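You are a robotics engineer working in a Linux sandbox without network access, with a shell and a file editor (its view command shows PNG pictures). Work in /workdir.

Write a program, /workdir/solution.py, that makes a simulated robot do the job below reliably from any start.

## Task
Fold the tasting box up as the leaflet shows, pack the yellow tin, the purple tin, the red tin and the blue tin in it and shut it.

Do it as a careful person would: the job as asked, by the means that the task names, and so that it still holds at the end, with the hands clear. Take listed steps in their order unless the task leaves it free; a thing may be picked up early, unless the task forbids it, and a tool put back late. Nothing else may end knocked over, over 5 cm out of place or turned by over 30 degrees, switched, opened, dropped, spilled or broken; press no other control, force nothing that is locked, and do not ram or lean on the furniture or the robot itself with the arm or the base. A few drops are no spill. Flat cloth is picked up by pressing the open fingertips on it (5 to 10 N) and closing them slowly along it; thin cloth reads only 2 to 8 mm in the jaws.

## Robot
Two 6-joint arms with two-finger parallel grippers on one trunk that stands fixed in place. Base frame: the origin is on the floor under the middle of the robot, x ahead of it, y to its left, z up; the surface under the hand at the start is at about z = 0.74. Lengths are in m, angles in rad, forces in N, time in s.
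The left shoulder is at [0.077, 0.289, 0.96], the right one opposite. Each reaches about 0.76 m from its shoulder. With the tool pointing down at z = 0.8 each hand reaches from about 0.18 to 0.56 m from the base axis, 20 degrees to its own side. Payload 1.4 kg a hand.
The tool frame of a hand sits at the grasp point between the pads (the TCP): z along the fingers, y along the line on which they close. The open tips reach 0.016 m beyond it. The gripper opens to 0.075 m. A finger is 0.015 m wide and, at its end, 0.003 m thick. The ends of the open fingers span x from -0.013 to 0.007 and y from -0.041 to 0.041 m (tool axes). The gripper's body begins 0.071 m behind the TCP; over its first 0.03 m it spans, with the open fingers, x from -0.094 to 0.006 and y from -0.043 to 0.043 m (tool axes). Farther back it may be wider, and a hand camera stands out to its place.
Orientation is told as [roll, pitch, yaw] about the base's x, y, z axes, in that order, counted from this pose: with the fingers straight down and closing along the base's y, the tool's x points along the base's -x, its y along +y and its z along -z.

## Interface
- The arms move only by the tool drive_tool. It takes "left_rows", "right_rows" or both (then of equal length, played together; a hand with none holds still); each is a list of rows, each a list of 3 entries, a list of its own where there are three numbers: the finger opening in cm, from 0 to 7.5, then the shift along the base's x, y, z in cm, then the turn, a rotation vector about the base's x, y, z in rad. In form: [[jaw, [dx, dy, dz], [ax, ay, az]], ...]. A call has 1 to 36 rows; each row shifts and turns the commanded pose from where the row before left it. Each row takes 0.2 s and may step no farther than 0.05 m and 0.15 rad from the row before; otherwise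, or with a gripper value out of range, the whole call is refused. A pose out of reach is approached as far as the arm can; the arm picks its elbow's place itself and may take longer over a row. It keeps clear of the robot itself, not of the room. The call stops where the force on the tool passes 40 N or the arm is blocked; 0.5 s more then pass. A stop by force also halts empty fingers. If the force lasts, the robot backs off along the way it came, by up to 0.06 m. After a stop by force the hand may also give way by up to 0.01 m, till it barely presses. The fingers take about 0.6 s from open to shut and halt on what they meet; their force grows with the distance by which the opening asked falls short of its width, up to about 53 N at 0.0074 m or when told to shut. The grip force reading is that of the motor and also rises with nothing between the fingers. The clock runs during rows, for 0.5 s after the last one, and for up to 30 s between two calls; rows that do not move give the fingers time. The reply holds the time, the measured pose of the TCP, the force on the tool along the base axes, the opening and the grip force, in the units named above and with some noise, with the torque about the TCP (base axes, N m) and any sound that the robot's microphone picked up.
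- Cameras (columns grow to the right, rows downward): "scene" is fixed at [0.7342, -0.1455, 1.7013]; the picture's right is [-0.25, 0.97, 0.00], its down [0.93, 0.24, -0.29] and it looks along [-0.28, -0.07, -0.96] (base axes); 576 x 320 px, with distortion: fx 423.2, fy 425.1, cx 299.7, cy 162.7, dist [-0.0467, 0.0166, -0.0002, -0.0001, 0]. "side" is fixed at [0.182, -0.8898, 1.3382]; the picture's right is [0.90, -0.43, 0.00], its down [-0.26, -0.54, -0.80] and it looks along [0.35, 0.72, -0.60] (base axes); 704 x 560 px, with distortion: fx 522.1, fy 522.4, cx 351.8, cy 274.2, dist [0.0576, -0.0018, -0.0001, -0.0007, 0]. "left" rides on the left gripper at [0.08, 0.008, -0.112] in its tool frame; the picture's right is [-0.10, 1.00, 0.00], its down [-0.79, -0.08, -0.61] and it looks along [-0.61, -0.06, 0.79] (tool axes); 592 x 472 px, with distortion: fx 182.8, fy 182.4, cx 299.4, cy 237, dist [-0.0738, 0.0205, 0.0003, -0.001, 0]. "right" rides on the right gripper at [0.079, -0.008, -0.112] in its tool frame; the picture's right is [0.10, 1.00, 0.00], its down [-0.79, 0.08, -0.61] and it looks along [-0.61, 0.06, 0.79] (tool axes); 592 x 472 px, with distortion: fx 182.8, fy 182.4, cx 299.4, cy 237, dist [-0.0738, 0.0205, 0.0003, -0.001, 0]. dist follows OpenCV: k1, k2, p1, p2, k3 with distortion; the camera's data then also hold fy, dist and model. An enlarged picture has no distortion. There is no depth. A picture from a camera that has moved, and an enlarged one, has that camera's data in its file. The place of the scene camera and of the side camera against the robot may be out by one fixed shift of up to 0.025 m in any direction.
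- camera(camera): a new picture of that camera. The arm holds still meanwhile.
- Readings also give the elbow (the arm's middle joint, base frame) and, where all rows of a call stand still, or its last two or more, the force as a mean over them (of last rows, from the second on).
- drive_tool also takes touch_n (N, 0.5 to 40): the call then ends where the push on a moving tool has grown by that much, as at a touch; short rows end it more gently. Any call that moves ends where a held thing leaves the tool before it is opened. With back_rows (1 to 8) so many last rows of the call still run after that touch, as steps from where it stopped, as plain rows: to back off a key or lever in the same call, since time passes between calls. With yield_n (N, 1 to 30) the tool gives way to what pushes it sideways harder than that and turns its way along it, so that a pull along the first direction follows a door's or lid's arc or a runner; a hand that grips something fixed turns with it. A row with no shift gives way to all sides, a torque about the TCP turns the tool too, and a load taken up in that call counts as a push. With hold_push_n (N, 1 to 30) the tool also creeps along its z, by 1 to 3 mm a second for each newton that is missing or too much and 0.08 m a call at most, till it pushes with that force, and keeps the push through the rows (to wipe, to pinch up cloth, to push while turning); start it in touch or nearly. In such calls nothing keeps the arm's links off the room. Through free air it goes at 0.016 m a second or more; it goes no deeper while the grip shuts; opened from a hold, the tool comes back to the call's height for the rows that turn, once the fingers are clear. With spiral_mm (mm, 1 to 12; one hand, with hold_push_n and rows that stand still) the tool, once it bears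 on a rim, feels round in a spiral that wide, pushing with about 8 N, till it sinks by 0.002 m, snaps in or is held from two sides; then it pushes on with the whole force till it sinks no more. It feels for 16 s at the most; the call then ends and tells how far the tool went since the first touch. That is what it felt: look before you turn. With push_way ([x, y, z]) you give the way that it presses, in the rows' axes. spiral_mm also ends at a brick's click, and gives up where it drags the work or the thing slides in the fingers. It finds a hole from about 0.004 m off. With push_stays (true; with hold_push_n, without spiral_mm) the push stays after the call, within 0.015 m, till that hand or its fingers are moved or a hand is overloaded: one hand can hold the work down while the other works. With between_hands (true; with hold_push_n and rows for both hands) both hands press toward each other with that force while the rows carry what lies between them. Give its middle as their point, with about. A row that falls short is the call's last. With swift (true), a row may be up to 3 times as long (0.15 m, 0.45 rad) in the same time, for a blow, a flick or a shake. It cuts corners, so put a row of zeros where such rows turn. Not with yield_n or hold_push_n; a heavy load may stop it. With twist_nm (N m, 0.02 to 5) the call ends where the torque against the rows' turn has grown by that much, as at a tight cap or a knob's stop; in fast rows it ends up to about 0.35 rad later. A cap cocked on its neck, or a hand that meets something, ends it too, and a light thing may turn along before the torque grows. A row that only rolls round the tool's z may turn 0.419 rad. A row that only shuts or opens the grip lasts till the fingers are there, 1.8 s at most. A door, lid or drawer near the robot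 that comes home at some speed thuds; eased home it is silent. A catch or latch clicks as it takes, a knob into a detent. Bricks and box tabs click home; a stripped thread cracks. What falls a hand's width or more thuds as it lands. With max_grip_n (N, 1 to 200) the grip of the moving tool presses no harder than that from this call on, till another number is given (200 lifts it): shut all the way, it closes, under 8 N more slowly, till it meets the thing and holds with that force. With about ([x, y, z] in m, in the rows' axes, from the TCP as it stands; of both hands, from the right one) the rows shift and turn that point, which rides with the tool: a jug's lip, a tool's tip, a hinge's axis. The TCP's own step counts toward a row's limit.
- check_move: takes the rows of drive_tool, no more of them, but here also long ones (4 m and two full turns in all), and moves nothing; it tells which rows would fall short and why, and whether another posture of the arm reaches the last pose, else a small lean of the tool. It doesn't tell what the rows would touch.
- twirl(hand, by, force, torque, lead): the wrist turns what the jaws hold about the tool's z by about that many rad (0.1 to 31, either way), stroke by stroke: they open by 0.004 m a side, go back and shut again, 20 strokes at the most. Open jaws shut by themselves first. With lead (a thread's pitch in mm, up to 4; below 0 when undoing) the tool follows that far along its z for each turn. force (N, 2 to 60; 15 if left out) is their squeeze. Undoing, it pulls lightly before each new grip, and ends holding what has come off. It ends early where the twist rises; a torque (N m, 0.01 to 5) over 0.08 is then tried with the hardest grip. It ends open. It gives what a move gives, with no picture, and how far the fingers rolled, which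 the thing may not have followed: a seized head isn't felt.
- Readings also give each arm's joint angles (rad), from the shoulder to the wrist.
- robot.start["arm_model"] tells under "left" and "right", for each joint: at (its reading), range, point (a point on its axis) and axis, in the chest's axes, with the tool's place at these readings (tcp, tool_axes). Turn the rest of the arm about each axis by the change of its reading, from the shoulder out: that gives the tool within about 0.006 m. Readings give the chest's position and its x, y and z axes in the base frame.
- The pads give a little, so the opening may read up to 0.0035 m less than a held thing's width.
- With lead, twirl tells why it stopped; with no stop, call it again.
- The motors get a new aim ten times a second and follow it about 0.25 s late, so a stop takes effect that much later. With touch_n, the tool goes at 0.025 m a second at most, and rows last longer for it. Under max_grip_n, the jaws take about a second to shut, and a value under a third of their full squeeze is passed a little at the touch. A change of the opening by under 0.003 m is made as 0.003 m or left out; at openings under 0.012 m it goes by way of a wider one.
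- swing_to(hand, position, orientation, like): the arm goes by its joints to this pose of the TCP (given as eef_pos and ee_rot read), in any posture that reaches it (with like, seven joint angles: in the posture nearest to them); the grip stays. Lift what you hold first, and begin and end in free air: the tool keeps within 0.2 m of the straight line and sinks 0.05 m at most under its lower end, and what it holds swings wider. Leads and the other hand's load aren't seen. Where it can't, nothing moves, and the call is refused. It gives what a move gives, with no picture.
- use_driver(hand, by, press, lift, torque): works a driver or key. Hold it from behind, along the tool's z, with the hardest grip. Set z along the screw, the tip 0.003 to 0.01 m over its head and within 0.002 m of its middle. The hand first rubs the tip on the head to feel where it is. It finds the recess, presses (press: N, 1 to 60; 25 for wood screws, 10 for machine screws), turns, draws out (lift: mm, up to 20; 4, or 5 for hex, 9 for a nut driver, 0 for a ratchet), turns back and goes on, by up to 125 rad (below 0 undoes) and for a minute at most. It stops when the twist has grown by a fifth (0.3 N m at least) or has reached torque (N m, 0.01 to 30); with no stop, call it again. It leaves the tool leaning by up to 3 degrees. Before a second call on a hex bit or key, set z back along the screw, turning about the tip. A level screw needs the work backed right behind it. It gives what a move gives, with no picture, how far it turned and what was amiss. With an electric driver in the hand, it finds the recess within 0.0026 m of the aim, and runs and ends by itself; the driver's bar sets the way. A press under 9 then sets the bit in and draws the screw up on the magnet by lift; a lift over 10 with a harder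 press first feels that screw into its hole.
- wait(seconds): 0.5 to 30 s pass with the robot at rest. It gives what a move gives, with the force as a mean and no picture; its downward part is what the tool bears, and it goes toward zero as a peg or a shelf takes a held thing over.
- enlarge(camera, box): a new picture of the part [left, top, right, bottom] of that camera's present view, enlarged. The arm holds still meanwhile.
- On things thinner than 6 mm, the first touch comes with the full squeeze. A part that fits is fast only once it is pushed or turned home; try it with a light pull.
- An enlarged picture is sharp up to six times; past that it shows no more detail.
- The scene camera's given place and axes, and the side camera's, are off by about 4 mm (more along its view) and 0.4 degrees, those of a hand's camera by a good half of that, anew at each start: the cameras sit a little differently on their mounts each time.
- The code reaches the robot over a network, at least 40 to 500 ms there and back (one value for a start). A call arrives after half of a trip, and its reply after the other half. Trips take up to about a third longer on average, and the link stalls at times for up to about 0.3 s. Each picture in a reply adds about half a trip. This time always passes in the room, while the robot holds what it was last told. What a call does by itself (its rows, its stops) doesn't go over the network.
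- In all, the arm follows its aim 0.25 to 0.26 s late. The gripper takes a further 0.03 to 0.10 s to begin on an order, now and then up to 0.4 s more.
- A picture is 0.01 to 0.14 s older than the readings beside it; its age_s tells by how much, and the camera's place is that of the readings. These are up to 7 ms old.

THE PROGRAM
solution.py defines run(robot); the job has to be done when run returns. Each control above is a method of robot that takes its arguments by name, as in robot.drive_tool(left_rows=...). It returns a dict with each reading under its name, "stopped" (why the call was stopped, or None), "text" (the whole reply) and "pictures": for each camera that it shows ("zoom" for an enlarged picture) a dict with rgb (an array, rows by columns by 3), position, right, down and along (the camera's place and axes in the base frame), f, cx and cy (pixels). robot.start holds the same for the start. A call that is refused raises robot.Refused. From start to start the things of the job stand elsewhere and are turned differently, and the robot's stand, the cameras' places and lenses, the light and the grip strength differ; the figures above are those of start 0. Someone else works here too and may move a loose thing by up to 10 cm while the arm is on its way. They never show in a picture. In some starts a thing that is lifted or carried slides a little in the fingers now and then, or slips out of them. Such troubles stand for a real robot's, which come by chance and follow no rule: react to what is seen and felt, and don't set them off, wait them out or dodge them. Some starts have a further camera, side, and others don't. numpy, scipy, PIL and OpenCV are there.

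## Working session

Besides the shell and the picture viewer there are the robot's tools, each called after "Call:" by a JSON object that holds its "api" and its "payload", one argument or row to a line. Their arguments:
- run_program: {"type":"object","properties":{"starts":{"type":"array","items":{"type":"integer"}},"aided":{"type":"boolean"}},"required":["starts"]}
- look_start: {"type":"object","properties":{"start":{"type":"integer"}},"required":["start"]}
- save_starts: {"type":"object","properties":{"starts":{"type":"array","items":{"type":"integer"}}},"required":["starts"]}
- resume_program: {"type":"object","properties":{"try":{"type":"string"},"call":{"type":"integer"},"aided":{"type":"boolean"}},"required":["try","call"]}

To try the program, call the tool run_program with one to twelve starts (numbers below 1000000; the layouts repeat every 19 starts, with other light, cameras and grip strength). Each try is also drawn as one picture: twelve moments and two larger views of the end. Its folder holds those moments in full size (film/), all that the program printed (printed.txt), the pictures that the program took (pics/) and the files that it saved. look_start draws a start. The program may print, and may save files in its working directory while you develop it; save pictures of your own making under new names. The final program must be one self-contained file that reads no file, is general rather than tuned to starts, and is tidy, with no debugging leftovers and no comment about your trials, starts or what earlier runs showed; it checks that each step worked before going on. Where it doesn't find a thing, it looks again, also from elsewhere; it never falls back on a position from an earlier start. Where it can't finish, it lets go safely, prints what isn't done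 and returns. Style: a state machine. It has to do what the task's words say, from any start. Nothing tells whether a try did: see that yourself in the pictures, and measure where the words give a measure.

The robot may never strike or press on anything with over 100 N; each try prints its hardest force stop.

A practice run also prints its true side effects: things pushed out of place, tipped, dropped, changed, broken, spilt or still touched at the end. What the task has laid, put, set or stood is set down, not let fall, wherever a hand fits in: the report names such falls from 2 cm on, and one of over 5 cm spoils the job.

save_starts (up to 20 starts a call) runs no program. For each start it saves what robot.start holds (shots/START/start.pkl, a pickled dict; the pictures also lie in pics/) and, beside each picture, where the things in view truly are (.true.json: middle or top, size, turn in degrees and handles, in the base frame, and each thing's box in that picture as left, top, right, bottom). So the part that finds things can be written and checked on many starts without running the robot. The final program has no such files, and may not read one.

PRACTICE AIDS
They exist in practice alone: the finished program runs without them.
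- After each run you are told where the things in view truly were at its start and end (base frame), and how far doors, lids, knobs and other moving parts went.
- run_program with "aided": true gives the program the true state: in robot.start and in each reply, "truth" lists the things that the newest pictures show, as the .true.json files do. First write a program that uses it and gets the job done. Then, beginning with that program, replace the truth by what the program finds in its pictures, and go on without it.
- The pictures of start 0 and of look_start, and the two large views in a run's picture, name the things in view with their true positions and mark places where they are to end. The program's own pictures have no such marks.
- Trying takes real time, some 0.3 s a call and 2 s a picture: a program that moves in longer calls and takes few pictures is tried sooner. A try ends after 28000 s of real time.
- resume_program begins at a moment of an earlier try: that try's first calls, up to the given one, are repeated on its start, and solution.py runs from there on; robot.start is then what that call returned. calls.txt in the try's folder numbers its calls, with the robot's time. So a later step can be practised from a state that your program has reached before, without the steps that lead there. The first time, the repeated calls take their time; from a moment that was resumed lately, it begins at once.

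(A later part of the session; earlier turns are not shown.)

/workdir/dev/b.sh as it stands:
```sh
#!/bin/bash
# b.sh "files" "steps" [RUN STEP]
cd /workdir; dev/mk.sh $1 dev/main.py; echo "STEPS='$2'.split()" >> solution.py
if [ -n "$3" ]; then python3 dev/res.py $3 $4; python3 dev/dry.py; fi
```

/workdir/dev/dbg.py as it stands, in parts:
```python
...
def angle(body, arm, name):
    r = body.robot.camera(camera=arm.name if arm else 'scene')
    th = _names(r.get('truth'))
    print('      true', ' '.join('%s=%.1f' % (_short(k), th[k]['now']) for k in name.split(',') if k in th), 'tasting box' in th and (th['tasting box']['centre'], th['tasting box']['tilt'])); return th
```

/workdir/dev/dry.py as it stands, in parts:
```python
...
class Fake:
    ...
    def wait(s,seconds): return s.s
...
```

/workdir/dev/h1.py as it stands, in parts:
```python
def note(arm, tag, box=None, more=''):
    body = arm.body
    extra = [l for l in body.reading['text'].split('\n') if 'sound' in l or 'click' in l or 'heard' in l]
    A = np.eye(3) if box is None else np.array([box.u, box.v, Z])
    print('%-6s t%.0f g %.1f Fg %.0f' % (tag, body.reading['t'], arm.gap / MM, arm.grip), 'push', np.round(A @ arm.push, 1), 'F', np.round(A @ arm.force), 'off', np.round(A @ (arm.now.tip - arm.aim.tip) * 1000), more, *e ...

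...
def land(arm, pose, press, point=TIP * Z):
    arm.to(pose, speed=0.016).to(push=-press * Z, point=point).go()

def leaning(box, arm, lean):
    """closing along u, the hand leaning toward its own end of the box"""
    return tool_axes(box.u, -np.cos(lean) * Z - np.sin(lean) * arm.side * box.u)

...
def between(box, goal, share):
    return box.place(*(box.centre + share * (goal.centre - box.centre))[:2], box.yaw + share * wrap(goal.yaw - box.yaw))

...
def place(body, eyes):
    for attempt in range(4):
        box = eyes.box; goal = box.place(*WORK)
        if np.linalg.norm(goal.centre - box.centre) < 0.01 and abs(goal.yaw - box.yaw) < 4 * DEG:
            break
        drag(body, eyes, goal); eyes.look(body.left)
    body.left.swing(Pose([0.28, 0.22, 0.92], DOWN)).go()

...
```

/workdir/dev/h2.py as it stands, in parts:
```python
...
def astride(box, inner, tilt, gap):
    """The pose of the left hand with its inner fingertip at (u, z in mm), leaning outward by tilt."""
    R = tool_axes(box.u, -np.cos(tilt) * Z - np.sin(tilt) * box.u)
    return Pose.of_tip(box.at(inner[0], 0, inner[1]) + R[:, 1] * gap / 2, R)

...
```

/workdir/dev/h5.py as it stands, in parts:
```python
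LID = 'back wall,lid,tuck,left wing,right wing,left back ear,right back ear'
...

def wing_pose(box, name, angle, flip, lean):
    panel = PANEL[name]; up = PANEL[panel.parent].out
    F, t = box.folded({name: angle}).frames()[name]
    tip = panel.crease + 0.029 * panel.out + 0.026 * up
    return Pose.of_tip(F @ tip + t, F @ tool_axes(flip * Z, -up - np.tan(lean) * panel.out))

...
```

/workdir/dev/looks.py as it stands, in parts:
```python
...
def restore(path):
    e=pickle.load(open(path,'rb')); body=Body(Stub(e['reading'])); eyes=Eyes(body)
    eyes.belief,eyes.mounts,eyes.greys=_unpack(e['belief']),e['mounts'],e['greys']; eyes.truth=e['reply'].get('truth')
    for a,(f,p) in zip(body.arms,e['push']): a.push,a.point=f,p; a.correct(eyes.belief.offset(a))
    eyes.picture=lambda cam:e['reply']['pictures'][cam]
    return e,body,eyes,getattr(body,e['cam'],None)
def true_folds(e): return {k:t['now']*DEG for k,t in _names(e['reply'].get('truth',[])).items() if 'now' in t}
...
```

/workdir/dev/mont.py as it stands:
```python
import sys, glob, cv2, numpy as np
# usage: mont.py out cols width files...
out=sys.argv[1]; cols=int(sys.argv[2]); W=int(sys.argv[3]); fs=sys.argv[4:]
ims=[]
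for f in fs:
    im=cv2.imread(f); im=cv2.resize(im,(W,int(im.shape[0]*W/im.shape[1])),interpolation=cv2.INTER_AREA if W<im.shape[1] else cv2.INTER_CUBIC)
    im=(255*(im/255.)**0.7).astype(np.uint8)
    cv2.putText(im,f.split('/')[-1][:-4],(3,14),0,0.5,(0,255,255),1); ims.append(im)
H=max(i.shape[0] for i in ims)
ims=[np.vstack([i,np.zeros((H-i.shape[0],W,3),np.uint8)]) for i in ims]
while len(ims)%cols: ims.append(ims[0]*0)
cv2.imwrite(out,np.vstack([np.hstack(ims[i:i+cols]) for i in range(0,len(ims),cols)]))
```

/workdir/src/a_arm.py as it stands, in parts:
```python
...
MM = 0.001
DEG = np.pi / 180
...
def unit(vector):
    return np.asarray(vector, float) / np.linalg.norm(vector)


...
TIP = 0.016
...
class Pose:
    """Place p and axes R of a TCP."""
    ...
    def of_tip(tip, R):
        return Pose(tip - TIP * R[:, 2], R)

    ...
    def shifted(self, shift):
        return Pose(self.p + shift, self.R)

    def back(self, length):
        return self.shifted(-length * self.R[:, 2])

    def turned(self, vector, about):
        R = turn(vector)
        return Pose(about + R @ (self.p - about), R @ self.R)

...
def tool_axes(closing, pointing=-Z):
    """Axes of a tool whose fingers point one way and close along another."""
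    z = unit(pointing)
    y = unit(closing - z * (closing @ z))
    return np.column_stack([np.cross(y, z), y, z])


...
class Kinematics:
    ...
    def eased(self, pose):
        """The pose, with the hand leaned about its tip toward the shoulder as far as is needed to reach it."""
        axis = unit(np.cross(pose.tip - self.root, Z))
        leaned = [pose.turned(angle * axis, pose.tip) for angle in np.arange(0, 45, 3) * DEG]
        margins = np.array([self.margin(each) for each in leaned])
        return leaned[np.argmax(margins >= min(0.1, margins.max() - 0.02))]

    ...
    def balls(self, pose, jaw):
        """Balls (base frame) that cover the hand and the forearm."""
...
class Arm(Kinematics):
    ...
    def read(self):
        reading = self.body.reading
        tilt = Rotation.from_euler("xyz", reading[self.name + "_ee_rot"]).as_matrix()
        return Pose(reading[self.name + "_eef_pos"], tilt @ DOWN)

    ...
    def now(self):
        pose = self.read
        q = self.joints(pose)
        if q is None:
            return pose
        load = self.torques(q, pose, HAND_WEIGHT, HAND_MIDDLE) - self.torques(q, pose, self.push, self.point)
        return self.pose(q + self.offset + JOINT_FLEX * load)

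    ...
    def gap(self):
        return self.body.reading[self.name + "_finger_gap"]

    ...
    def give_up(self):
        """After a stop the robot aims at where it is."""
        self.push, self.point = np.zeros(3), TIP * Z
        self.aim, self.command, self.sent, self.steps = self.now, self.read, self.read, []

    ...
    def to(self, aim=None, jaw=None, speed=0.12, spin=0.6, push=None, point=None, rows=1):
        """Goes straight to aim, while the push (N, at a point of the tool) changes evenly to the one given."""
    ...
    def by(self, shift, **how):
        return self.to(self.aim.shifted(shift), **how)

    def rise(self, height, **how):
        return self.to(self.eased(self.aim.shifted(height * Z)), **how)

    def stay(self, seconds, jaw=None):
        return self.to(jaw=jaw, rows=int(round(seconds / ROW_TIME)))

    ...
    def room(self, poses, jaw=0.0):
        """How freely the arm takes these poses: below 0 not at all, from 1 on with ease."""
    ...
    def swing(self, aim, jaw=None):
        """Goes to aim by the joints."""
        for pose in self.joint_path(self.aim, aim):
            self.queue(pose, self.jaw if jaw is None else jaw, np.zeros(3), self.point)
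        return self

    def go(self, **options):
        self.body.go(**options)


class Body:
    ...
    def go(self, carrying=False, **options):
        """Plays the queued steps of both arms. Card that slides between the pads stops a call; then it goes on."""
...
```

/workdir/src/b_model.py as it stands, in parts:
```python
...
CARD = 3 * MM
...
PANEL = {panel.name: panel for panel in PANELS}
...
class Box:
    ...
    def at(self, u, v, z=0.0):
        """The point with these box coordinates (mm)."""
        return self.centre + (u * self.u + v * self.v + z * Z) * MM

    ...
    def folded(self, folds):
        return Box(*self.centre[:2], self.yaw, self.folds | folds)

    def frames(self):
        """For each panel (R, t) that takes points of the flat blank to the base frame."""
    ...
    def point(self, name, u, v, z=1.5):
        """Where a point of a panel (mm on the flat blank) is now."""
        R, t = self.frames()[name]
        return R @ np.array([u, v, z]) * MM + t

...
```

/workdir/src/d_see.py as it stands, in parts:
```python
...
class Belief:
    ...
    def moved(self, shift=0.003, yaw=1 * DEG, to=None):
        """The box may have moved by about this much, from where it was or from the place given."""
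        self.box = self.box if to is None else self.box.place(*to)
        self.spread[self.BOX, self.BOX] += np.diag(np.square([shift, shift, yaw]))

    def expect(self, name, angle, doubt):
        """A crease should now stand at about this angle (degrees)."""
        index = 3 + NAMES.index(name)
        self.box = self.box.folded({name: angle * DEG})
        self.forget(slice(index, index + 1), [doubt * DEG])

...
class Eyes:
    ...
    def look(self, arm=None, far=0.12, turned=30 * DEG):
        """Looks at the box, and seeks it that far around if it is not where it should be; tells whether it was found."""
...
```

```bash
cd /workdir && python3 - <<'E'
s=open('dev/h5.py').read()
a=s.index('def wing_pose'); 
s=s[:a]+'''LID_WORK = (0.355, 0.06, 76 * DEG)
def shift(body, eyes):
    L, R = body.arms; box = eyes.box; goal = box.place(*LID_WORK)
    grip = L.aim
    def hold(t):
        b = between(box, goal, t)
        return grip.turned((b.yaw - box.yaw) * Z, box.centre).shifted(b.centre - box.centre)
    L.to(push=-1 * Z)
    for t in np.arange(1, 7) / 6:
        L.to(hold(t), push=1.2 * box.u - Z, speed=0.05)
    L.to(push=-Z, rows=3).go(); note(L, 'drag', box)
    L.to(Pose.of_tip(L.aim.tip + (L.now.tip - L.aim.tip) * [1, 1, 0], L.aim.R), push=-10 * Z)
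    eyes.belief.moved(0.008, 3 * DEG, LID_WORK)
    R.swing(R.eased(Pose.of_tip(goal.at(-260, 0, 200), leaning(goal, R, 25 * DEG)))).go(); eyes.look(R)

def wing_pose(box, name, angle, flip, lean):
    panel = PANEL[name]; up = PANEL[panel.parent].out
    F, t = box.folded({name: angle}).frames()[name]
    tip = panel.crease + 0.030 * panel.out + 0.028 * up
    return Pose.of_tip(F @ tip + t, F @ tool_axes(flip * Z, -up - np.tan(lean) * panel.out))

def wings(body, eyes):
    R = body.right; top = 157 * DEG
    for name in ('left wing', 'right wing'):
        for stroke in range(3):
            box = eyes.box; rest = box.folds[name]
            if rest > 88 * DEG:
                break
            def reach(way):
                first, flip, lean = way; last, least = rest, 1
                for a in np.linspace(first, top, 16):
                    pose = wing_pose(box, name, a, flip, lean)
                    merit = min(R.room([pose, R.eased(pose.back(0.07))] if a == first else [pose], 0.02), 1 + box.gap(R.balls(pose, CARD), ['lid']) / 0.004)
                    if merit < 0.1:
                        break
                    last, least = a, min(least, merit)
                return last + 0.2 * least - 0.5 * (first - rest) - 0.2 * abs(lean - 24 * DEG), last, least
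            way = max([(rest + f * DEG, flip, l * DEG) for f in (0, 15, 30) for l in (0, 12, 24) for flip in (1, -1)], key=reach)
            _, last, least = reach(way); print(name, 'from %.0f flip %d lean %.0f to %.0f merit %.1f' % (way[0] / DEG, way[1], way[2] / DEG, last / DEG, least))
            def start():
                return Pose.of_tip(wing_pose(eyes.box, name, eyes.box.folds[name], *way[1:]).tip, wing_pose(eyes.box, name, *way).R)
            R.swing(R.eased(start().back(0.085)), jaw=0.06).to(R.eased(start().back(0.045))).go(max_grip_n=200); eyes.look(R)
            R.to(R.eased(start().back(0.04))).to(start(), speed=0.06).go()
            R.to(wing_pose(eyes.box, name, *way), jaw=0, rows=6).go(max_grip_n=200); note(R, 'pinch')
            for a in np.linspace(way[0], last, int((last - way[0]) / (7 * DEG)) + 2)[1:]:
                R.to(wing_pose(eyes.box, name, a, *way[1:]), spin=9)
            R.stay(4).go(); note(R, 'top', box); angle(body, None, LID)
            rest = 0.64 * (last - 12 * DEG)
            for a in np.linspace(last, rest, 7)[1:]:
                R.to(wing_pose(eyes.box, name, a, *way[1:]), spin=0.7)
            R.stay(0.4, jaw=0.03).to(R.eased(R.aim.back(0.04))).to(R.eased(R.aim.back(0.05))).go()
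            eyes.belief.expect(name, rest / DEG, 5)
            for n in ('back wall', 'lid', 'tuck'): eyes.belief.expect(n, eyes.box.folds[n] / DEG, 3)
            eyes.look(R)

def tuck_pose(box):
    F, t = box.frames()['tuck']; panel = PANEL['tuck']
    return Pose.of_tip(F @ (panel.crease + 0.018 * panel.out) + t, F @ tool_axes(Z, -panel.out - 0.3 * Y))

def press_front(body, eyes, press):
    L = body.left; box = eyes.box
    L.to(push=0).stay(0.4, jaw=0.03).by(0.03 * Z).to(astride(box, (72, 62), 50 * DEG, 0), jaw=0).go(max_grip_n=10)
    land(L, astride(box, (72, 47), 50 * DEG, 0), press); note(L, 'top', box)

def tuck(body, eyes):
    L, R = body.arms; box = eyes.box
    press_front(body, eyes, 15)
    R.swing(R.eased(tuck_pose(eyes.box).back(0.06)), jaw=0.06).go(); eyes.look(R); box = eyes.box
    R.to(R.eased(tuck_pose(box).back(0.04))).to(tuck_pose(box), speed=0.06).stay(1.2, jaw=0).go(max_grip_n=40); note(R, 'pinch')
    names = ('back wall', 'lid', 'tuck'); first = np.array([box.folds[n] for n in names])
    top = np.array([first[0] - 10 * DEG, first[1] - 10 * DEG, 108 * DEG]); rest = np.array([first[0], first[1], 61 * DEG])
    def sweep_(a, b, n):
        for t in np.arange(1, n + 1) / n:
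            R.to(tuck_pose(box.folded(dict(zip(names, a + t * (b - a))))), spin=0.5)
    sweep_(first, top, 12); R.stay(3).go(); note(R, 'top', box); angle(body, None, LID)
    sweep_(top, rest, 6); R.stay(0.4, jaw=0.04).to(R.eased(R.aim.back(0.045))).rise(0.03).swing(R.eased(Pose.of_tip(box.at(-260, 0, 230), leaning(box, R, 25 * DEG)))).go(max_grip_n=200)
    eyes.belief.expect('tuck', 61, 5)
    for n in ('back wall', 'lid'): eyes.belief.expect(n, eyes.box.folds[n] / DEG, 4)
    eyes.look(R)

def back_up(body, eyes):
    L, R = body.arms; box = eyes.box
    def under(u, z): return Pose.of_tip(box.at(u, 0, z), leaning(box, R, 55 * DEG))
    R.to(R.eased(under(-270, 120)), jaw=0).to(under(-190, 35)).to(under(-155, 10), speed=0.06).go(max_grip_n=10)
    land(R, under(-148, 0), 2); note(R, 'down', box)
    R.to(under(-122, 1), push=-Z + 1.5 * box.u, speed=0.04).go(); note(R, 'under', box); angle(body, None, LID)
    for u, z, pu, pz in [(-116, 13, 2.5, 1.2), (-108, 28, 3.8, 1.5), (-96, 38, 5, 1), (-85, 40, 7, 0)]:
        R.to(under(u, z), push=pu * box.u + pz * Z, rows=5).go(); note(R, 'wall', box); angle(body, None, LID)
    R.stay(2).go(); note(R, 'wall', box); angle(body, L, LID)

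def shut(body, eyes):
    L, R = body.arms; box = eyes.box
    L.to(push=0).to(L.aim.back(0.05)).to(astride(box, (125, 120), 55 * DEG, 0)).go()
    eyes.belief.expect('back wall', 86, 3); eyes.belief.expect('lid', box.folds['lid'] / DEG, 5); eyes.belief.expect('tuck', box.folds['tuck'] / DEG, 4); eyes.look(L); box = eyes.box

def sync(body, eyes): body.right.give_up()
'''
open('dev/h5.py','w').write(s)
E
dev/b.sh "dev/h1.py dev/h2.py dev/h3.py dev/h4.py dev/h5.py" "raise_lid shift wings tuck back_up" 048 raise_lid
```

```text
/workdir/runs/048_start7 492.6
228 492.6 s drive_tool
229 492.9 s camera
drag   t498 g 3.0 Fg 10 push [ 0.  0. -1.] F [-1. -1. 11.] off [ 0.  0. -0.] 
SAVED shift t499.4
left wing from 0 flip 1 lean 12 to 157 merit 0.6
pinch  t506 g 3.0 Fg 10 push [0. 0. 0.] F [-1. -0. -1.] off [-0. -0. -0.] 
top    t515 g 3.0 Fg 10 push [0. 0. 0.] F [-1.  1. -1.] off [-0.  0. -0.] 
right wing from 0 flip -1 lean 12 to 157 merit 1.0
pinch  t526 g 3.0 Fg 10 push [0. 0. 0.] F [-1. -0. -1.] off [-0. -0. -0.] 
top    t536 g 3.0 Fg 10 push [0. 0. 0.] F [-1.  1. -1.] off [-0.  0. -0.] 
SAVED wings t539.8
top    t545 g 3.0 Fg 10 push [  0.   0. -15.] F [-1. -1. 11.] off [-0. -0.  0.] 
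pinch  t551 g 3.0 Fg 10 push [0. 0. 0.] F [-1. -0. -1.] off [-0. -0. -0.] 
!! right [ 0.307 -0.134  0.892] [-0.019  0.134  0.157] [ 0.82   0.659  1.424  1.554 -0.581  1.109]
!! right [ 0.305 -0.139  0.883] [-0.194  0.115  0.119] [ 0.845  0.842  1.29   1.729 -0.644  1.198]
!! right [ 0.304 -0.144  0.873] [-0.374  0.094  0.093] [ 0.861  1.031  1.156  1.909 -0.691  1.296]
top    t557 g 3.0 Fg 10 push [0. 0. 0.] F [-1.  1. -1.] off [-0.  0.  0.] 
!! right [ 0.307 -0.134  0.884] [-0.379  0.109  0.094] [ 0.866  0.998  1.116  1.914 -0.671  1.273]
!! right [ 0.308 -0.127  0.892] [-0.337  0.121  0.103] [ 0.865  0.939  1.127  1.872 -0.649  1.24 ]
!! right [ 0.312 -0.113  0.905] [-0.248  0.143  0.129] [ 0.86   0.829  1.15   1.783 -0.598  1.179]
!! right [ 0.312 -0.098  0.918] [-0.118  0.155  0.14 ] [ 0.877  0.679  1.244  1.653 -0.575  1.182]
!! right [ 0.311 -0.091  0.927] [-0.036  0.157  0.145] [ 0.899  0.583  1.323  1.571 -0.583  1.214]
SAVED tuck t562.6
under  t569 g 3.0 Fg 10 push [ 1.5  0.  -1. ] F [-1.  1. -1.] off [-0.  0. -0.] 
wall   t570 g 3.0 Fg 10 push [2.5 0.  1.2] F [-1.  1. -1.] off [-0.  0. -0.] 
wall   t572 g 3.0 Fg 10 push [3.8 0.  1.5] F [-1.  1. -1.] off [-0.  0.  0.] 
wall   t573 g 3.0 Fg 10 push [5. 0. 1.] F [-1.  1. -1.] off [-0.  0.  0.] 
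wall   t575 g 3.0 Fg 10 push [7. 0. 0.] F [-1.  1. -1.] off [0. 0. 0.] 
wall   t577 g 3.0 Fg 10 push [7. 0. 0.] F [-1.  1. -1.] off [0. 0. 0.] 
SAVED back_up t577.2

dry: calls 28 pics 16 t 577
```

```bash
cd /workdir && cat > dev/w2.py <<'E'
import sys,pickle,time
exec(open('/workdir/dev/looks.py').read().split("if __name__")[0])
for f in ('h1','h2','h5'): exec(open(f'/workdir/dev/{f}.py').read())
e,body,eyes,arm=restore('/workdir/runs/048_start7/look046.pkl')
L,R=body.arms; box=eyes.box.folded(true_folds(e))
def tp(box,lean):
    F, t = box.frames()['tuck']; panel = PANEL['tuck']
    return Pose.of_tip(F @ (panel.crease + 0.018 * panel.out) + t, F @ tool_axes(Z, -panel.out - np.tan(lean*DEG) * Y))
for x,y,yaw,bw,lid in [(.355,.06,76,13,57),(.355,.02,76,13,57),(.355,-.05,90,13,57),(.355,-.05,90,20,65),(.355,0,100,20,65),(.30,-.05,90,20,65),(.42,-.05,90,20,65)]:
    B=box.place(x,y,yaw*DEG).folded({'back wall':bw*DEG,'lid':lid*DEG,'tuck':0})
    L.aim=astride(B,(72,47),50*DEG,0); L.jaw=0.0
    out=[]
    for lean in (0,15,30,45,55):
        A=np.arange(0,126,5); ok=np.array([R.room([tp(B.folded({'tuck':a*DEG,'back wall':(bw-a/11)*DEG,'lid':(lid-a/11)*DEG}),lean)],0.02)>0.1 for a in A])
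        runs=np.flatnonzero(np.diff(np.r_[0,ok,0])).reshape(-1,2)
        out.append('%d:'%lean+','.join('%d-%d'%(A[a],A[b-1]) for a,b in runs))
    print(x,y,yaw,bw,lid,' '.join(out))
E
python3 dev/w2.py
```

```text
0.355 0.06 76 13 57 0:0-55 15:0-65 30:0-80 45:0-90 55:0-95
0.355 0.02 76 13 57 0:0-60 15:0-75 30:0-90 45:0-100 55:0-95
0.355 -0.05 90 13 57 0:0-90 15:0-110 30:0-125 45:0-125 55:0-125
0.355 -0.05 90 20 65 0:0-45 15:0-75 30:0-95 45:0-110 55:0-110
0.355 0 100 20 65 0:0-35 15:0-75 30:0-100 45:0-105 55:0-110
0.3 -0.05 90 20 65 0:0-50 15:0-70 30:0-90 45:0-105 55:0-100
0.42 -0.05 90 20 65 0:0-25 15:0-70 30:0-100 45:0-110 55:0-110
```

```bash
cd /workdir && python3 - <<'E'
s=open('dev/h5.py').read()
s=s.replace('''LID_WORK = (0.355, 0.06, 76 * DEG)
def shift(body, eyes):
    L, R = body.arms; box = eyes.box; goal = box.place(*LID_WORK)''','''def shift(body, eyes): slide(body, eyes, (0.355, 0.06, 76 * DEG))
def shift2(body, eyes): slide(body, eyes, (0.355, -0.05, 90 * DEG))
def slide(body, eyes, LID_WORK):
    L, R = body.arms; box = eyes.box; goal = box.place(*LID_WORK)''')
s=s.replace('''    L.to(push=-1 * Z)
    for t in np.arange(1, 7) / 6:
        L.to(hold(t), push=1.2 * box.u - Z, speed=0.05)''','''    R.swing(R.eased(Pose.of_tip(goal.at(-280, 0, 230), leaning(goal, R, 25 * DEG)))).go()
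    L.to(push=-1 * Z)
    for t in np.arange(1, 7) / 6:
        L.to(hold(t), push=1.2 * unit(goal.centre - box.centre) - Z, speed=0.05)''')
s=s.replace('''    R.swing(R.eased(Pose.of_tip(goal.at(-260, 0, 200), leaning(goal, R, 25 * DEG)))).go(); eyes.look(R)
''','''    L.go(); eyes.look(R)
''')
s=s.replace("-panel.out - 0.3 * Y","-panel.out - 0.7 * Y")
open('dev/h5.py','w').write(s)
E
dev/b.sh "dev/h1.py dev/h2.py dev/h3.py dev/h4.py dev/h5.py" "raise_lid shift wings shift2 tuck back_up" 048 raise_lid | grep -v '^wall'
```

```text
/workdir/runs/048_start7 492.6
228 492.6 s drive_tool
229 492.9 s camera
drag   t499 g 3.0 Fg 10 push [ 0.  0. -1.] F [-1. -1. 11.] off [ 0.  0. -0.] 
SAVED shift t500.1
left wing from 0 flip 1 lean 12 to 157 merit 0.6
pinch  t506 g 3.0 Fg 10 push [0. 0. 0.] F [-1. -0. -1.] off [-0. -0. -0.] 
top    t516 g 3.0 Fg 10 push [0. 0. 0.] F [-1.  1. -1.] off [-0.  0. -0.] 
right wing from 0 flip -1 lean 12 to 157 merit 1.0
pinch  t526 g 3.0 Fg 10 push [0. 0. 0.] F [-1. -0. -1.] off [-0. -0. -0.] 
top    t536 g 3.0 Fg 10 push [0. 0. 0.] F [-1.  1. -1.] off [-0.  0. -0.] 
SAVED wings t540.3
drag   t547 g 3.0 Fg 10 push [ 0.  0. -1.] F [-1. -1. 11.] off [ 0.  0. -0.] 
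SAVED shift2 t548.2
top    t554 g 3.0 Fg 10 push [  0.   0. -15.] F [-1. -1. 11.] off [-0. -0.  0.] 
pinch  t558 g 3.0 Fg 10 push [0. 0. 0.] F [-1. -0. -1.] off [-0. -0. -0.] 
top    t564 g 3.0 Fg 10 push [0. 0. 0.] F [-0.  1. -1.] off [-0.  0.  0.] 
SAVED tuck t570.0
under  t576 g 3.0 Fg 10 push [ 1.5  0.  -1. ] F [-0.  1. -1.] off [-0.  0.  0.] 
SAVED back_up t584.6

dry: calls 32 pics 17 t 585
```

Call:
{"api": "resume_program", "payload": {
  "try": "048_start7",
  "call": 229,
  "aided": true
}}

```text
start 7: the program ran to its end; ended at 609 s after 50 calls; force stops 0; side effects: tasting box back is still touched; tasting box roll is still touched; picture: runs/049_start7/film.png
truly, at the start (base frame, m): tasting box middle [0.398, -0.071, 0.741], turned 160.0 degrees; tin middle [0.63, 0.222, 0.756], turned 114.0 degrees; tasting box inside top [0.397, -0.072, 0.743], turned 160.0 degrees; tin middle [0.432, 0.213, 0.756], turned -101.0 degrees; tin middle [0.398, 0.382, 0.756], turned 32.0 degrees; tin middle [0.54, 0.317, 0.756], turned -172.0 degrees; tasting box right side middle [0.297, -0.034, 0.741], turned to -0.0 degrees (shut 90.0, open 0.0); tasting box right back ear middle [0.261, -0.134, 0.741], turned to 0.0 degrees (shut 90.0, open 0.0); tasting box right front ear middle [0.334, 0.067, 0.741], turned to -0.0 degrees (shut 90.0, open 0.0); tasting box back wall middle [0.361, -0.171, 0.741], turned to -0.0 degrees (shut 90.0, open 0.0); tasting box front wall middle [0.434, 0.03, 0.741], turned to -0.0 degrees (shut 90.0, open 0.0); tasting box right lid wing middle [0.235, -0.237, 0.741], turned to 0.0 degrees (shut 90.0, open 0.0); tasting box wall top middle [0.444, 0.056, 0.741], turned to -0.0 degrees (shut 90.0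, open 0.0); tasting box inner wall middle [0.453, 0.083, 0.741], turned to -0.0 degrees (shut 90.0, open 0.0); tasting box lid middle [0.327, -0.267, 0.741], turned to -0.0 degrees (shut 90.0, open 0.0); tasting box left side middle [0.498, -0.107, 0.741], turned to -0.0 degrees (shut 90.0, open 0.0)
truly, at the end (base frame, m): tasting box middle [0.362, -0.05, 0.742], turned 179.0 degrees; tin middle [0.392, -0.079, 0.76], turned 85.0 degrees; tasting box inside top [0.362, -0.051, 0.743], turned 179.0 degrees; tin middle [0.328, -0.083, 0.76], turned -71.0 degrees; tin middle [0.392, -0.025, 0.76], turned 65.0 degrees; tin middle [0.33, -0.019, 0.76], turned 139.0 degrees; tasting box wall top middle [0.364, 0.028, 0.791], turned to 93.3 degrees (shut 90.0, open 0.0); tasting box back wall middle [0.36, -0.131, 0.767], turned to 90.5 degrees (shut 90.0, open 0.0); tasting box front wall middle [0.364, 0.032, 0.767], turned to 90.5 degrees (shut 90.0, open 0.0); tasting box inner wall middle [0.364, 0.025, 0.766], turned to 86.7 degrees (shut 90.0, open 0.0); tasting box lid flap middle [0.364, 0.018, 0.86], turned to 61.0 degrees (shut 90.0, open 0.0); tasting box right front ear middle [0.312, 0.03, 0.767], turned to 90.0 degrees (shut 90.0, open 0.0); tasting box right back ear middle [0.306, -0.126, 0.767], turned to 90.0 degrees (shut 90.0, open 0.0); tasting box left back ear middle [0.414, -0.129, 0.767], turned to 90.0 degrees (shut 90.0, open 0.0); tasting box lid middle [0.362, -0.065, 0.831], turned to 58.4 degrees (shut 90.0, open 0.0); tasting box right lid wing middle [0.285, -0.05, 0.816], turned to 90.4 degrees (shut 90.0, open 0.0)
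truly, parts that move: tasting box right side turns from 90 (shut) to 0 (open) degrees: -0 at the start, -0 to 90.1 on the way, 89.7 at the end; tasting box right back ear turns from 90 (shut) to 0 (open) degrees: 0 at the start, 0 to 90 on the way, 90 at the end; tasting box right front ear turns from 90 (shut) to 0 (open) degrees: -0 at the start, -0 to 90.1 on the way, 90 at the end; tasting box back wall turns from 90 (shut) to 0 (open) degrees: -0 at the start, -0 to 90.5 on the way, 90.5 at the end; tasting box front wall turns from 90 (shut) to 0 (open) degrees: -0 at the start, -0 to 90.5 on the way, 90.5 at the end; tasting box right lid wing turns from 90 (shut) to 0 (open) degrees: 0 at the start, 0 to 155.1 on the way, 90.4 at the end; tasting box wall top turns from 90 (shut) to 0 (open) degrees: -0 at the start, -0 to 93.3 on the way, 93.3 at the end; tasting box inner wall turns from 90 (shut) to 0 (open) degrees: -0 at the start, -0 to 87.7 on the way, 86.7 at the end
look41 r q0.83 0.355 0.058 77 err -5 5 1 tilt 0 
SAVED shift t501.1
left wing from 0 flip 1 lean 12 to 157 merit 0.6
  look42 r q0.73 0.356 0.057 77 err -4 4 1 tilt 0 
pinch  t510 g 1.9 Fg 54 push [0. 0. 0.] F [ 1.  0. -0.] off [ 0. -2.  1.] 
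top    t520 g 1.9 Fg 54 push [0. 0. 0.] F [ 1. -1.  0.] off [-0. -0.  1.] 
      true l=61.4 t=-11.3 lw=154.7 ([0.361, 0.052, 0.741], 0)
  look43 r q0.77 0.357 0.058 77 err -4 6 -0 tilt 0 t=22~1/-3 lw=93~5/90
right wing from 0 flip -1 lean 12 to 157 merit 1.0
  look44 r q0.62 0.354 0.055 77 err -7 3 0 tilt 0 lw=87~2/?
pinch  t535 g 1.9 Fg 54 push [0. 0. 0.] F [-0. -1.  0.] off [-0. -2.  1.] 
top    t545 g 1.9 Fg 54 push [0. 0. 0.] F [ 1.  1. -0.] off [-1.  1.  0.] 
      true l=56.4 t=-12.2 rw=155.1 ([0.36, 0.052, 0.741], 0)
  look45 r q0.84 0.354 0.056 77 err -6 4 1 tilt 0 rw=92~2/90
SAVED wings t550.6
drag   t558 g 8.9 Fg 38 push [ 0.  0. -1.] F [1. 2. 1.] off [ 0. -2.  2.] 
  look46 r q0.84 0.349 -0.048 89 err -14 3 0 tilt 0 
SAVED shift2 t559.5
top    t566 g 0.0 Fg 14 push [  0.   0. -15.] F [-1.  0. 16.] off [-2. -2.  5.] 
  look47 r q0.84 0.354 -0.046 89 err -9 5 0 tilt 0 
pinch  t574 g 2.4 Fg 33 push [0. 0. 0.] F [-0. -0. -0.] off [-0. -3. -0.] 
top    t584 g 2.4 Fg 33 push [0. 0. 0.] F [-1.  1.  1.] off [-2.  1.  1.] 
      true bw=0.1 l=46.5 t=107.5 lw=90.1 rw=90.4 ([0.362, -0.051, 0.741], 0)
  look48 r q0.88 0.355 -0.047 89 err -7 4 0 tilt 0 t=59~4/61
SAVED tuck t590.1
down   t596 g 0.3 Fg 0 push [ 0.  0. -2.] F [-1. -1.  2.] off [-4. -2.  3.] 
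under  t597 g 0.0 Fg 0 push [ 1.5  0.  -1. ] F [-8. -1.  3.] off [-9. -5.  2.] 
      true bw=8.7 l=56.3 lw=90.1 rw=90.4 lbe=85.2 rbe=84.7 ([0.362, -0.051, 0.741], 0)
wall   t599 g 0.0 Fg 0 push [2.5 0.  1.2] F [-5.  0.  1.] off [-6. -1. -1.] 
      true bw=24.9 l=54.7 lw=90.1 rw=90.4 lbe=85.2 rbe=84.6 ([0.362, -0.05, 0.741], 0)
wall   t602 g 0.0 Fg 0 push [3.8 0.  1.5] F [-5. -1. -1.] off [-2. -1. -1.] 
      true bw=47.2 l=54.9 lw=90.1 rw=90.4 lbe=86.7 rbe=86.6 ([0.362, -0.05, 0.742], 0)
wall   t604 g 0.0 Fg 0 push [5. 0. 1.] F [-3. -2. -3.] off [ 0. -1. -1.] 
      true bw=72.6 l=55.8 t=61.0 lbe=88.5 rbe=88.5 ([0.362, -0.05, 0.742], 0)
wall   t606 g 0.0 Fg 0 push [7. 0. 0.] F [-6. -2. -2.] off [2. 1. 2.] 
      true bw=90.5 l=58.4 t=61.0 rw=90.4 lbe=90.0 rbe=90.0 ([0.362, -0.05, 0.742], 0)
wall   t609 g 0.0 Fg 0 push [7. 0. 0.] F [-5. -1. -1.] off [2. 1. 2.] 
      true bw=90.5 l=58.4 t=61.0 rw=90.4 lbe=90.0 rbe=90.0 ([0.362, -0.05, 0.742], 0)
SAVED back_up t608.7
```

```bash
cd /workdir && ls runs/049_start7/pics | grep png | tail -4; python3 dev/mont.py dev/m.png 2 600 $(ls runs/049_start7/pics/*.png | tail -2); tail -3 runs/049_start7/calls.txt
```

```text
328_scene.png
330_scene.png
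332_scene.png
334_left.png
277 605.9 s camera
278 608.7 s drive_tool
279 609.0 s camera
```

View /workdir/dev/m.png

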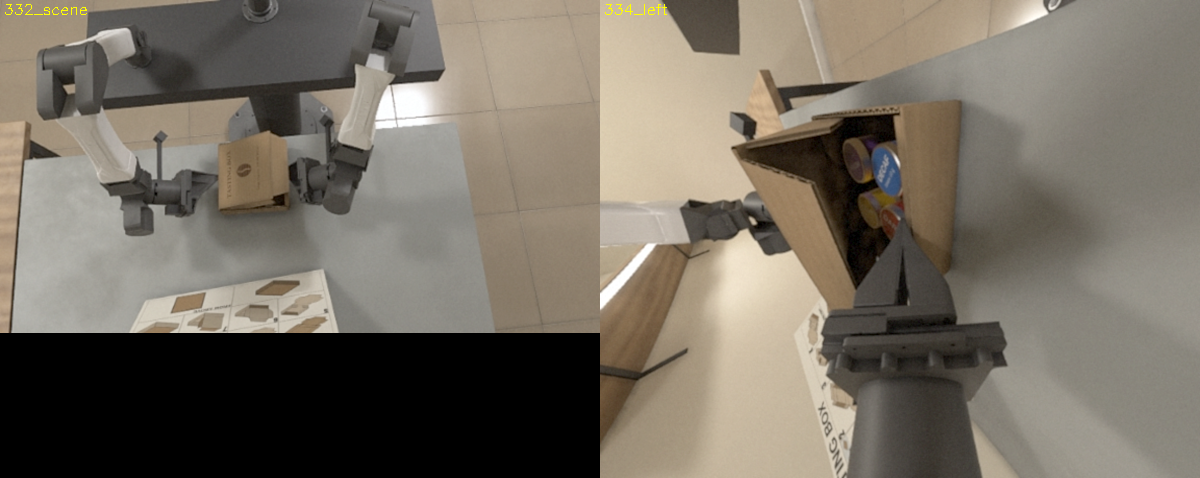

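```bash
cd /workdir && python3 - <<'E'
s=open('dev/h5.py').read()
a=s.index('def shut(body'); 
s=s[:a]+'''def lid_over(body, eyes):
    L, R = body.arms; box = eyes.box; gap = 0.07
    upper = np.array([0, gap / 2, TIP])
    def under(u, z): return Pose.of_tip(box.at(u, 0, z), leaning(box, R, 55 * DEG))
    def behind(wall, lid, lean, off=0):
        R_ = leaning(box, R, lean * DEG)
        return Pose.of_tip(box.folded({'back wall': wall * DEG, 'lid': lid * DEG}).point('lid', -186.5, 0, -off) - R_[:, 1] * gap / 2, R_)
    R.to(under(-100, 38), push=2 * box.u, rows=4).to(under(-120, 30), push=0, rows=3).to(under(-190, 60))
    R.to(behind(51, 57, 50, 25), jaw=gap).to(behind(51, 57, 50, 5), speed=0.05).go(max_grip_n=200); angle(body, None, LID)
    for w, l, lean, push in [(62, 57, 50, (1.2, 0)), (74, 58, 47, (2, -1)), (84, 60, 44, (2.5, -2)), (86, 68, 44, (2, -3))]:
        R.to(behind(w, l, lean), push=push[0] * box.u + push[1] * Z, point=upper, speed=0.03).go(); note(R, 'lid', box); angle(body, None, LID)
    R.to(push=1 * box.u - 3 * Z, rows=2).go()
    L.to(push=0).to(L.aim.back(0.05), speed=0.05).to(astride(box, (110, 125), 40 * DEG, 0.06), jaw=0.06).go(max_grip_n=200)
    eyes.belief.moved(); eyes.belief.expect('back wall', 85, 2); eyes.belief.expect('lid', 68, 5); eyes.belief.expect('tuck', box.folds['tuck'] / DEG, 2); eyes.look(L); angle(body, L, LID)

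def corner(box, lid, tuck, off=0):
    """The left hand astride the tuck's crease, a fingertip on either face, and its opening."""
    box = box.folded({'lid': np.pi - box.folds['back wall'] - lid, 'tuck': tuck})
    upper, lower = box.point('lid', -258.5, 0, -off), box.point('tuck', -310.5, 0, -off)
    closing = unit(lower - upper)
    return Pose.of_tip((upper + lower) / 2, tool_axes(closing, np.cross(box.v, closing))), np.linalg.norm(lower - upper)

def shut(body, eyes):
    L, R = body.arms; box = eyes.box
    opened, rest = np.pi - box.folds['back wall'] - box.folds['lid'], box.folds['tuck']
    pose, gap = corner(box, opened, rest)
    L.to(pose.back(0.03), jaw=gap).to(pose.back(0.006), speed=0.06).to(pose, speed=0.02).go(); note(L, 'corner', box); angle(body, None, LID)
    for lid, tuck, push in [(21, 70, 2), (21, 82, 3.5), (20, 94, 4.5), (19, 106, 5), (15, 106, 5), (11, 104, 5)]:
        pose, gap = corner(box, lid * DEG, tuck * DEG)
        L.to(pose, jaw=gap, push=-push * (box.u + np.tan(lid * DEG) * Z) - 1 * Z, rows=5); R.to(push=0.9 * push * box.u - 2 * Z, point=np.array([0, -0.01, TIP]), rows=5).go()
        note(L, 'tuck', box); note(R, 'back', box); angle(body, L, LID)
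    top = box.folded({'lid': 169 * DEG - box.folds['back wall']}).point('lid', -258.5, 0, 0) - box.centre
    u, z = top @ box.u / MM, top[2] / MM; point = np.array([0, -0.02, TIP])
    L.to(astride(box, (u, z), 25 * DEG, 0.042), jaw=0.042, push=-2 * Z - 1 * box.u, point=point, rows=5); R.to(push=1 * box.u - 2 * Z, rows=5).go(); note(L, 'free', box); angle(body, L, LID)
    L.to(astride(box, (u + 2, 53), -8 * DEG, 0.042), push=-5 * Z, rows=10).go(); note(L, 'press', box); angle(body, L, LID)
    L.to(push=-12 * Z).stay(3).go(); note(L, 'press', box); angle(body, L, LID)
    R.to(push=0).to(R.aim.back(0.04), speed=0.04).rise(0.06).go(); angle(body, None, LID)
    L.to(push=0).to(L.aim.back(0.03), speed=0.04).rise(0.06).go(); angle(body, L, LID); body.robot.wait(seconds=20); angle(body, L, LID)
    print(body.heard)

def sync(body, eyes): body.right.give_up()
'''
open('dev/h5.py','w').write(s)
E
dev/b.sh "dev/h1.py dev/h2.py dev/h3.py dev/h4.py dev/h5.py" "back_up lid_over shut" 049 back_up | cut -c1-120
```

```text
/workdir/runs/049_start7 608.7
278 608.7 s drive_tool
279 609.0 s camera
lid    t614 g 70.0 Fg 10 push [1.2 0.  0. ] F [-5. -1. -1.] off [-0.  0. -0.] 
lid    t615 g 70.0 Fg 10 push [ 2.  0. -1.] F [-5. -1. -1.] off [-0.  0. -0.] 
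lid    t616 g 70.0 Fg 10 push [ 2.5  0.  -2. ] F [-5. -1. -1.] off [-0.  0.  0.] 
lid    t617 g 70.0 Fg 10 push [ 2.  0. -3.] F [-5. -1. -1.] off [-0.  0.  0.] 
SAVED lid_over t620.4
corner t623 g 46.8 Fg 10 push [0. 0. 0.] F [-1. -0. 17.] off [ 0.  0. -0.] 
tuck   t624 g 44.3 Fg 10 push [-2.  -0.  -1.8] F [-1. -0. 17.] off [ 0.  0. -0.] 
back   t624 g 70.0 Fg 10 push [ 1.8  0.  -2. ] F [-5. -1. -1.] off [-0.  0. -0.] 
tuck   t626 g 41.2 Fg 10 push [-3.5 -0.  -2.3] F [-1. -0. 17.] off [-0.  0.  0.] 
back   t626 g 70.0 Fg 10 push [ 3.2  0.  -2. ] F [-5. -1. -1.] off [-0.  0.  0.] 
tuck   t627 g 37.7 Fg 10 push [-4.5 -0.  -2.6] F [-1. -0. 17.] off [-0.  0.  0.] 
back   t627 g 70.0 Fg 10 push [ 4.  0. -2.] F [-5. -1. -1.] off [0. 0. 0.] 
tuck   t629 g 33.7 Fg 10 push [-5.  -0.  -2.7] F [-1. -0. 17.] off [-0.  0.  0.] 
back   t629 g 70.0 Fg 10 push [ 4.5  0.  -2. ] F [-5. -1. -1.] off [ 0. -0.  0.] 
tuck   t630 g 33.7 Fg 10 push [-5.  -0.  -2.3] F [-1. -0. 17.] off [-0.  0.  0.] 
back   t630 g 70.0 Fg 10 push [ 4.5  0.  -2. ] F [-5. -1. -1.] off [ 0. -0.  0.] 
tuck   t632 g 34.4 Fg 10 push [-5. -0. -2.] F [-1. -0. 17.] off [-0.  0.  0.] 
back   t632 g 70.0 Fg 10 push [ 4.5  0.  -2. ] F [-5. -1. -1.] off [ 0. -0.  0.] 
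free   t633 g 42.0 Fg 10 push [-1. -0. -2.] F [-1. -0. 17.] off [ 0.  0. -0.] 
press  t636 g 42.0 Fg 10 push [ 0.  0. -5.] F [-1. -0. 17.] off [-0.  0. -0.] 
press  t640 g 42.0 Fg 10 push [  0.   0. -12.] F [-1. -0. 17.] off [-0. -0. -0.] 
[]
SAVED shut t644.4

dry: calls 19 pics 20 t 644
```

Call:
{"api": "resume_program", "payload": {
  "try": "049_start7",
  "call": 279,
  "aided": true
}}

```text
start 7: the program crashed; ended at 626 s after 14 calls; force stops 0; side effects: tasting box lid is still touched; picture: runs/050_start7/film.png
truly, at the start (base frame, m): tasting box middle [0.398, -0.071, 0.741], turned 160.0 degrees; tin middle [0.63, 0.222, 0.756], turned 114.0 degrees; tasting box inside top [0.397, -0.072, 0.743], turned 160.0 degrees; tin middle [0.432, 0.213, 0.756], turned -101.0 degrees; tin middle [0.398, 0.382, 0.756], turned 32.0 degrees; tin middle [0.54, 0.317, 0.756], turned -172.0 degrees; tasting box right side middle [0.297, -0.034, 0.741], turned to -0.0 degrees (shut 90.0, open 0.0); tasting box right back ear middle [0.261, -0.134, 0.741], turned to 0.0 degrees (shut 90.0, open 0.0); tasting box right front ear middle [0.334, 0.067, 0.741], turned to -0.0 degrees (shut 90.0, open 0.0); tasting box back wall middle [0.361, -0.171, 0.741], turned to -0.0 degrees (shut 90.0, open 0.0); tasting box front wall middle [0.434, 0.03, 0.741], turned to -0.0 degrees (shut 90.0, open 0.0); tasting box right lid wing middle [0.235, -0.237, 0.741], turned to 0.0 degrees (shut 90.0, open 0.0); tasting box wall top middle [0.444, 0.056, 0.741], turned to -0.0 degrees (shut 90.0, open 0.0); tasting box inner wall middle [0.453, 0.083, 0.741], turned to -0.0 degrees (shut 90.0, open 0.0); tasting box lid middle [0.327, -0.267, 0.741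], turned to -0.0 degrees (shut 90.0, open 0.0); tasting box left side middle [0.498, -0.107, 0.741], turned to -0.0 degrees (shut 90.0, open 0.0)
truly, at the end (base frame, m): tasting box middle [0.364, -0.018, 0.741], turned 179.0 degrees; tin middle [0.394, -0.048, 0.759], turned 86.0 degrees; tasting box inside top [0.364, -0.02, 0.743], turned 179.0 degrees; tin middle [0.33, -0.052, 0.759], turned -70.0 degrees; tin middle [0.393, 0.006, 0.759], turned 66.0 degrees; tin middle [0.331, 0.012, 0.759], turned 140.0 degrees; tasting box back wall middle [0.363, -0.108, 0.765], turned to 69.7 degrees (shut 90.0, open 0.0); tasting box lid middle [0.363, -0.071, 0.849], turned to 57.4 degrees (shut 90.0, open 0.0); tasting box wall top middle [0.364, 0.06, 0.791], turned to 92.8 degrees (shut 90.0, open 0.0); tasting box right back ear middle [0.308, -0.087, 0.767], turned to 107.5 degrees (shut 90.0, open 0.0); tasting box left back ear middle [0.418, -0.088, 0.767], turned to 108.1 degrees (shut 90.0, open 0.0); tasting box front wall middle [0.364, 0.064, 0.767], turned to 89.4 degrees (shut 90.0, open 0.0); tasting box inner wall middle [0.364, 0.057, 0.767], turned to 86.4 degrees (shut 90.0, open 0.0); tasting box right lid wing middle [0.285, -0.053, 0.84], turned to 85.5 degrees (shut 90.0, open 0.0); tasting box left lid wing middle [0.442, -0.054, 0.84], turned to 85.5 degrees (shut 90.0, open 0.0); tasting box lid flap middle [0.364, -0.004, 0.907], turned to 61.0 degrees (shut 90.0, open 0.0)
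truly, parts that move: tasting box right side turns from 90 (shut) to 0 (open) degrees: -0 at the start, -0 to 89.7 on the way, 89.6 at the end; tasting box right back ear turns from 90 (shut) to 0 (open) degrees: 0 at the start, 0 to 109.4 on the way, 107.5 at the end; tasting box right front ear turns from 90 (shut) to 0 (open) degrees: -0 at the start, -0 to 90.1 on the way, 90 at the end; tasting box back wall turns from 90 (shut) to 0 (open) degrees: -0 at the start, -0 to 90.5 on the way, 69.7 at the end; tasting box front wall turns from 90 (shut) to 0 (open) degrees: -0 at the start, -0 to 90.5 on the way, 89.4 at the end; tasting box right lid wing turns from 90 (shut) to 0 (open) degrees: 0 at the start, 0 to 155.1 on the way, 85.5 at the end; tasting box wall top turns from 90 (shut) to 0 (open) degrees: -0 at the start, -0 to 93.3 on the way, 92.8 at the end; tasting box inner wall turns from 90 (shut) to 0 (open) degrees: -0 at the start, -0 to 87.7 on the way, 86.4 at the end
      true bw=49.7 l=57.3 lw=90.1 rw=90.3 lbe=86.9 rbe=86.8 ([0.362, -0.05, 0.741], 0)
lid    t615 g 69.9 Fg 0 push [1.2 0.  0. ] F [-2. -1. -0.] off [-2.  2.  0.] 
      true bw=55.4 l=64.3 lw=90.1 rw=90.3 lbe=90.4 rbe=90.4 ([0.362, -0.05, 0.741], 0)
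lid    t617 g 69.7 Fg 0 push [ 2.  0. -1.] F [-9.  1.  4.] off [-9.  2.  5.] 
      true bw=64.9 l=59.8 lw=87.3 rw=87.7 lbe=102.8 rbe=104.0 ([0.362, -0.049, 0.741], 0)
lid    t618 g 69.9 Fg 1 push [ 2.5  0.  -2. ] F [-5.  1.  5.] off [-1.  0. 10.] 
      true bw=66.3 l=59.0 lw=86.1 rw=87.0 lbe=104.5 rbe=105.7 ([0.363, -0.025, 0.741], 0)
lid    t620 g 69.9 Fg 0 push [ 2.  0. -3.] F [-8.  1. 10.] off [-6.  1. 17.] 
      true bw=67.2 l=58.7 lw=85.8 rw=86.3 lbe=106.4 rbe=106.8 ([0.363, -0.025, 0.741], 0)
  look49 l q0.81 0.357 -0.016 89 err -7 2 -0 tilt 0 bw=85~2/70 l=67~2/58 rbe=85~1/108 rw=92~1/86 lbe=86~0/108
      true bw=69.7 l=57.4 t=61.0 lw=85.5 rw=85.5 lbe=108.1 rbe=107.6 ([0.364, -0.018, 0.741], 0)
SAVED lid_over t624.2
!! left [ 0.357 -0.007  0.911] [-0.247  0.221  0.081] [-0.788  1.081  0.409  1.782  0.136 -0.778]
Traceback (most recent call last):
  File "solution.py", line 1549, in run
    step(body, eyes); save(step.__name__, body, eyes)
    ~~~~^^^^^^^^^^^^
  File "solution.py", line 1527, in shut
    L.to(pose.back(0.03), jaw=gap).to(pose.back(0.006), speed=0.06).to(pose, speed=0.02).go(); note(L, 'corner', box); angle(body, None, LID)
    ~~~~^^^^^^^^^^^^^^^^^^^^^^^^^^
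  File "solution.py", line 270, in to
    self.queue(start.toward(aim, t), jaw, old_push + t * (push - old_push), old_point + t * (point - old_point))
    ~~~~~~~~~~^^^^^^^^^^^^^^^^^^^^^^^^^^^^^^^^^^^^^^^^^^^^^^^^^^^^^^^^^^^^^^^^^^^^^^^^^^^^^^^^^^^^^^^^^^^^^^^^^^
  File "solution.py", line 962, in _loud_queue
    _queue(self, aim, jaw, push, point)
    ~~~~~~^^^^^^^^^^^^^^^^^^^^^^^^^^^^^
  File "solution.py", line 255, in queue
    self.command = self.loaded(aim, push, point)
                   ~~~~~~~~~~~^^^^^^^^^^^^^^^^^^
  File "solution.py", line 249, in loaded
    raise Trouble("the %s arm cannot reach there" % self.name)
<run_path>.Trouble: the left arm cannot reach there
```

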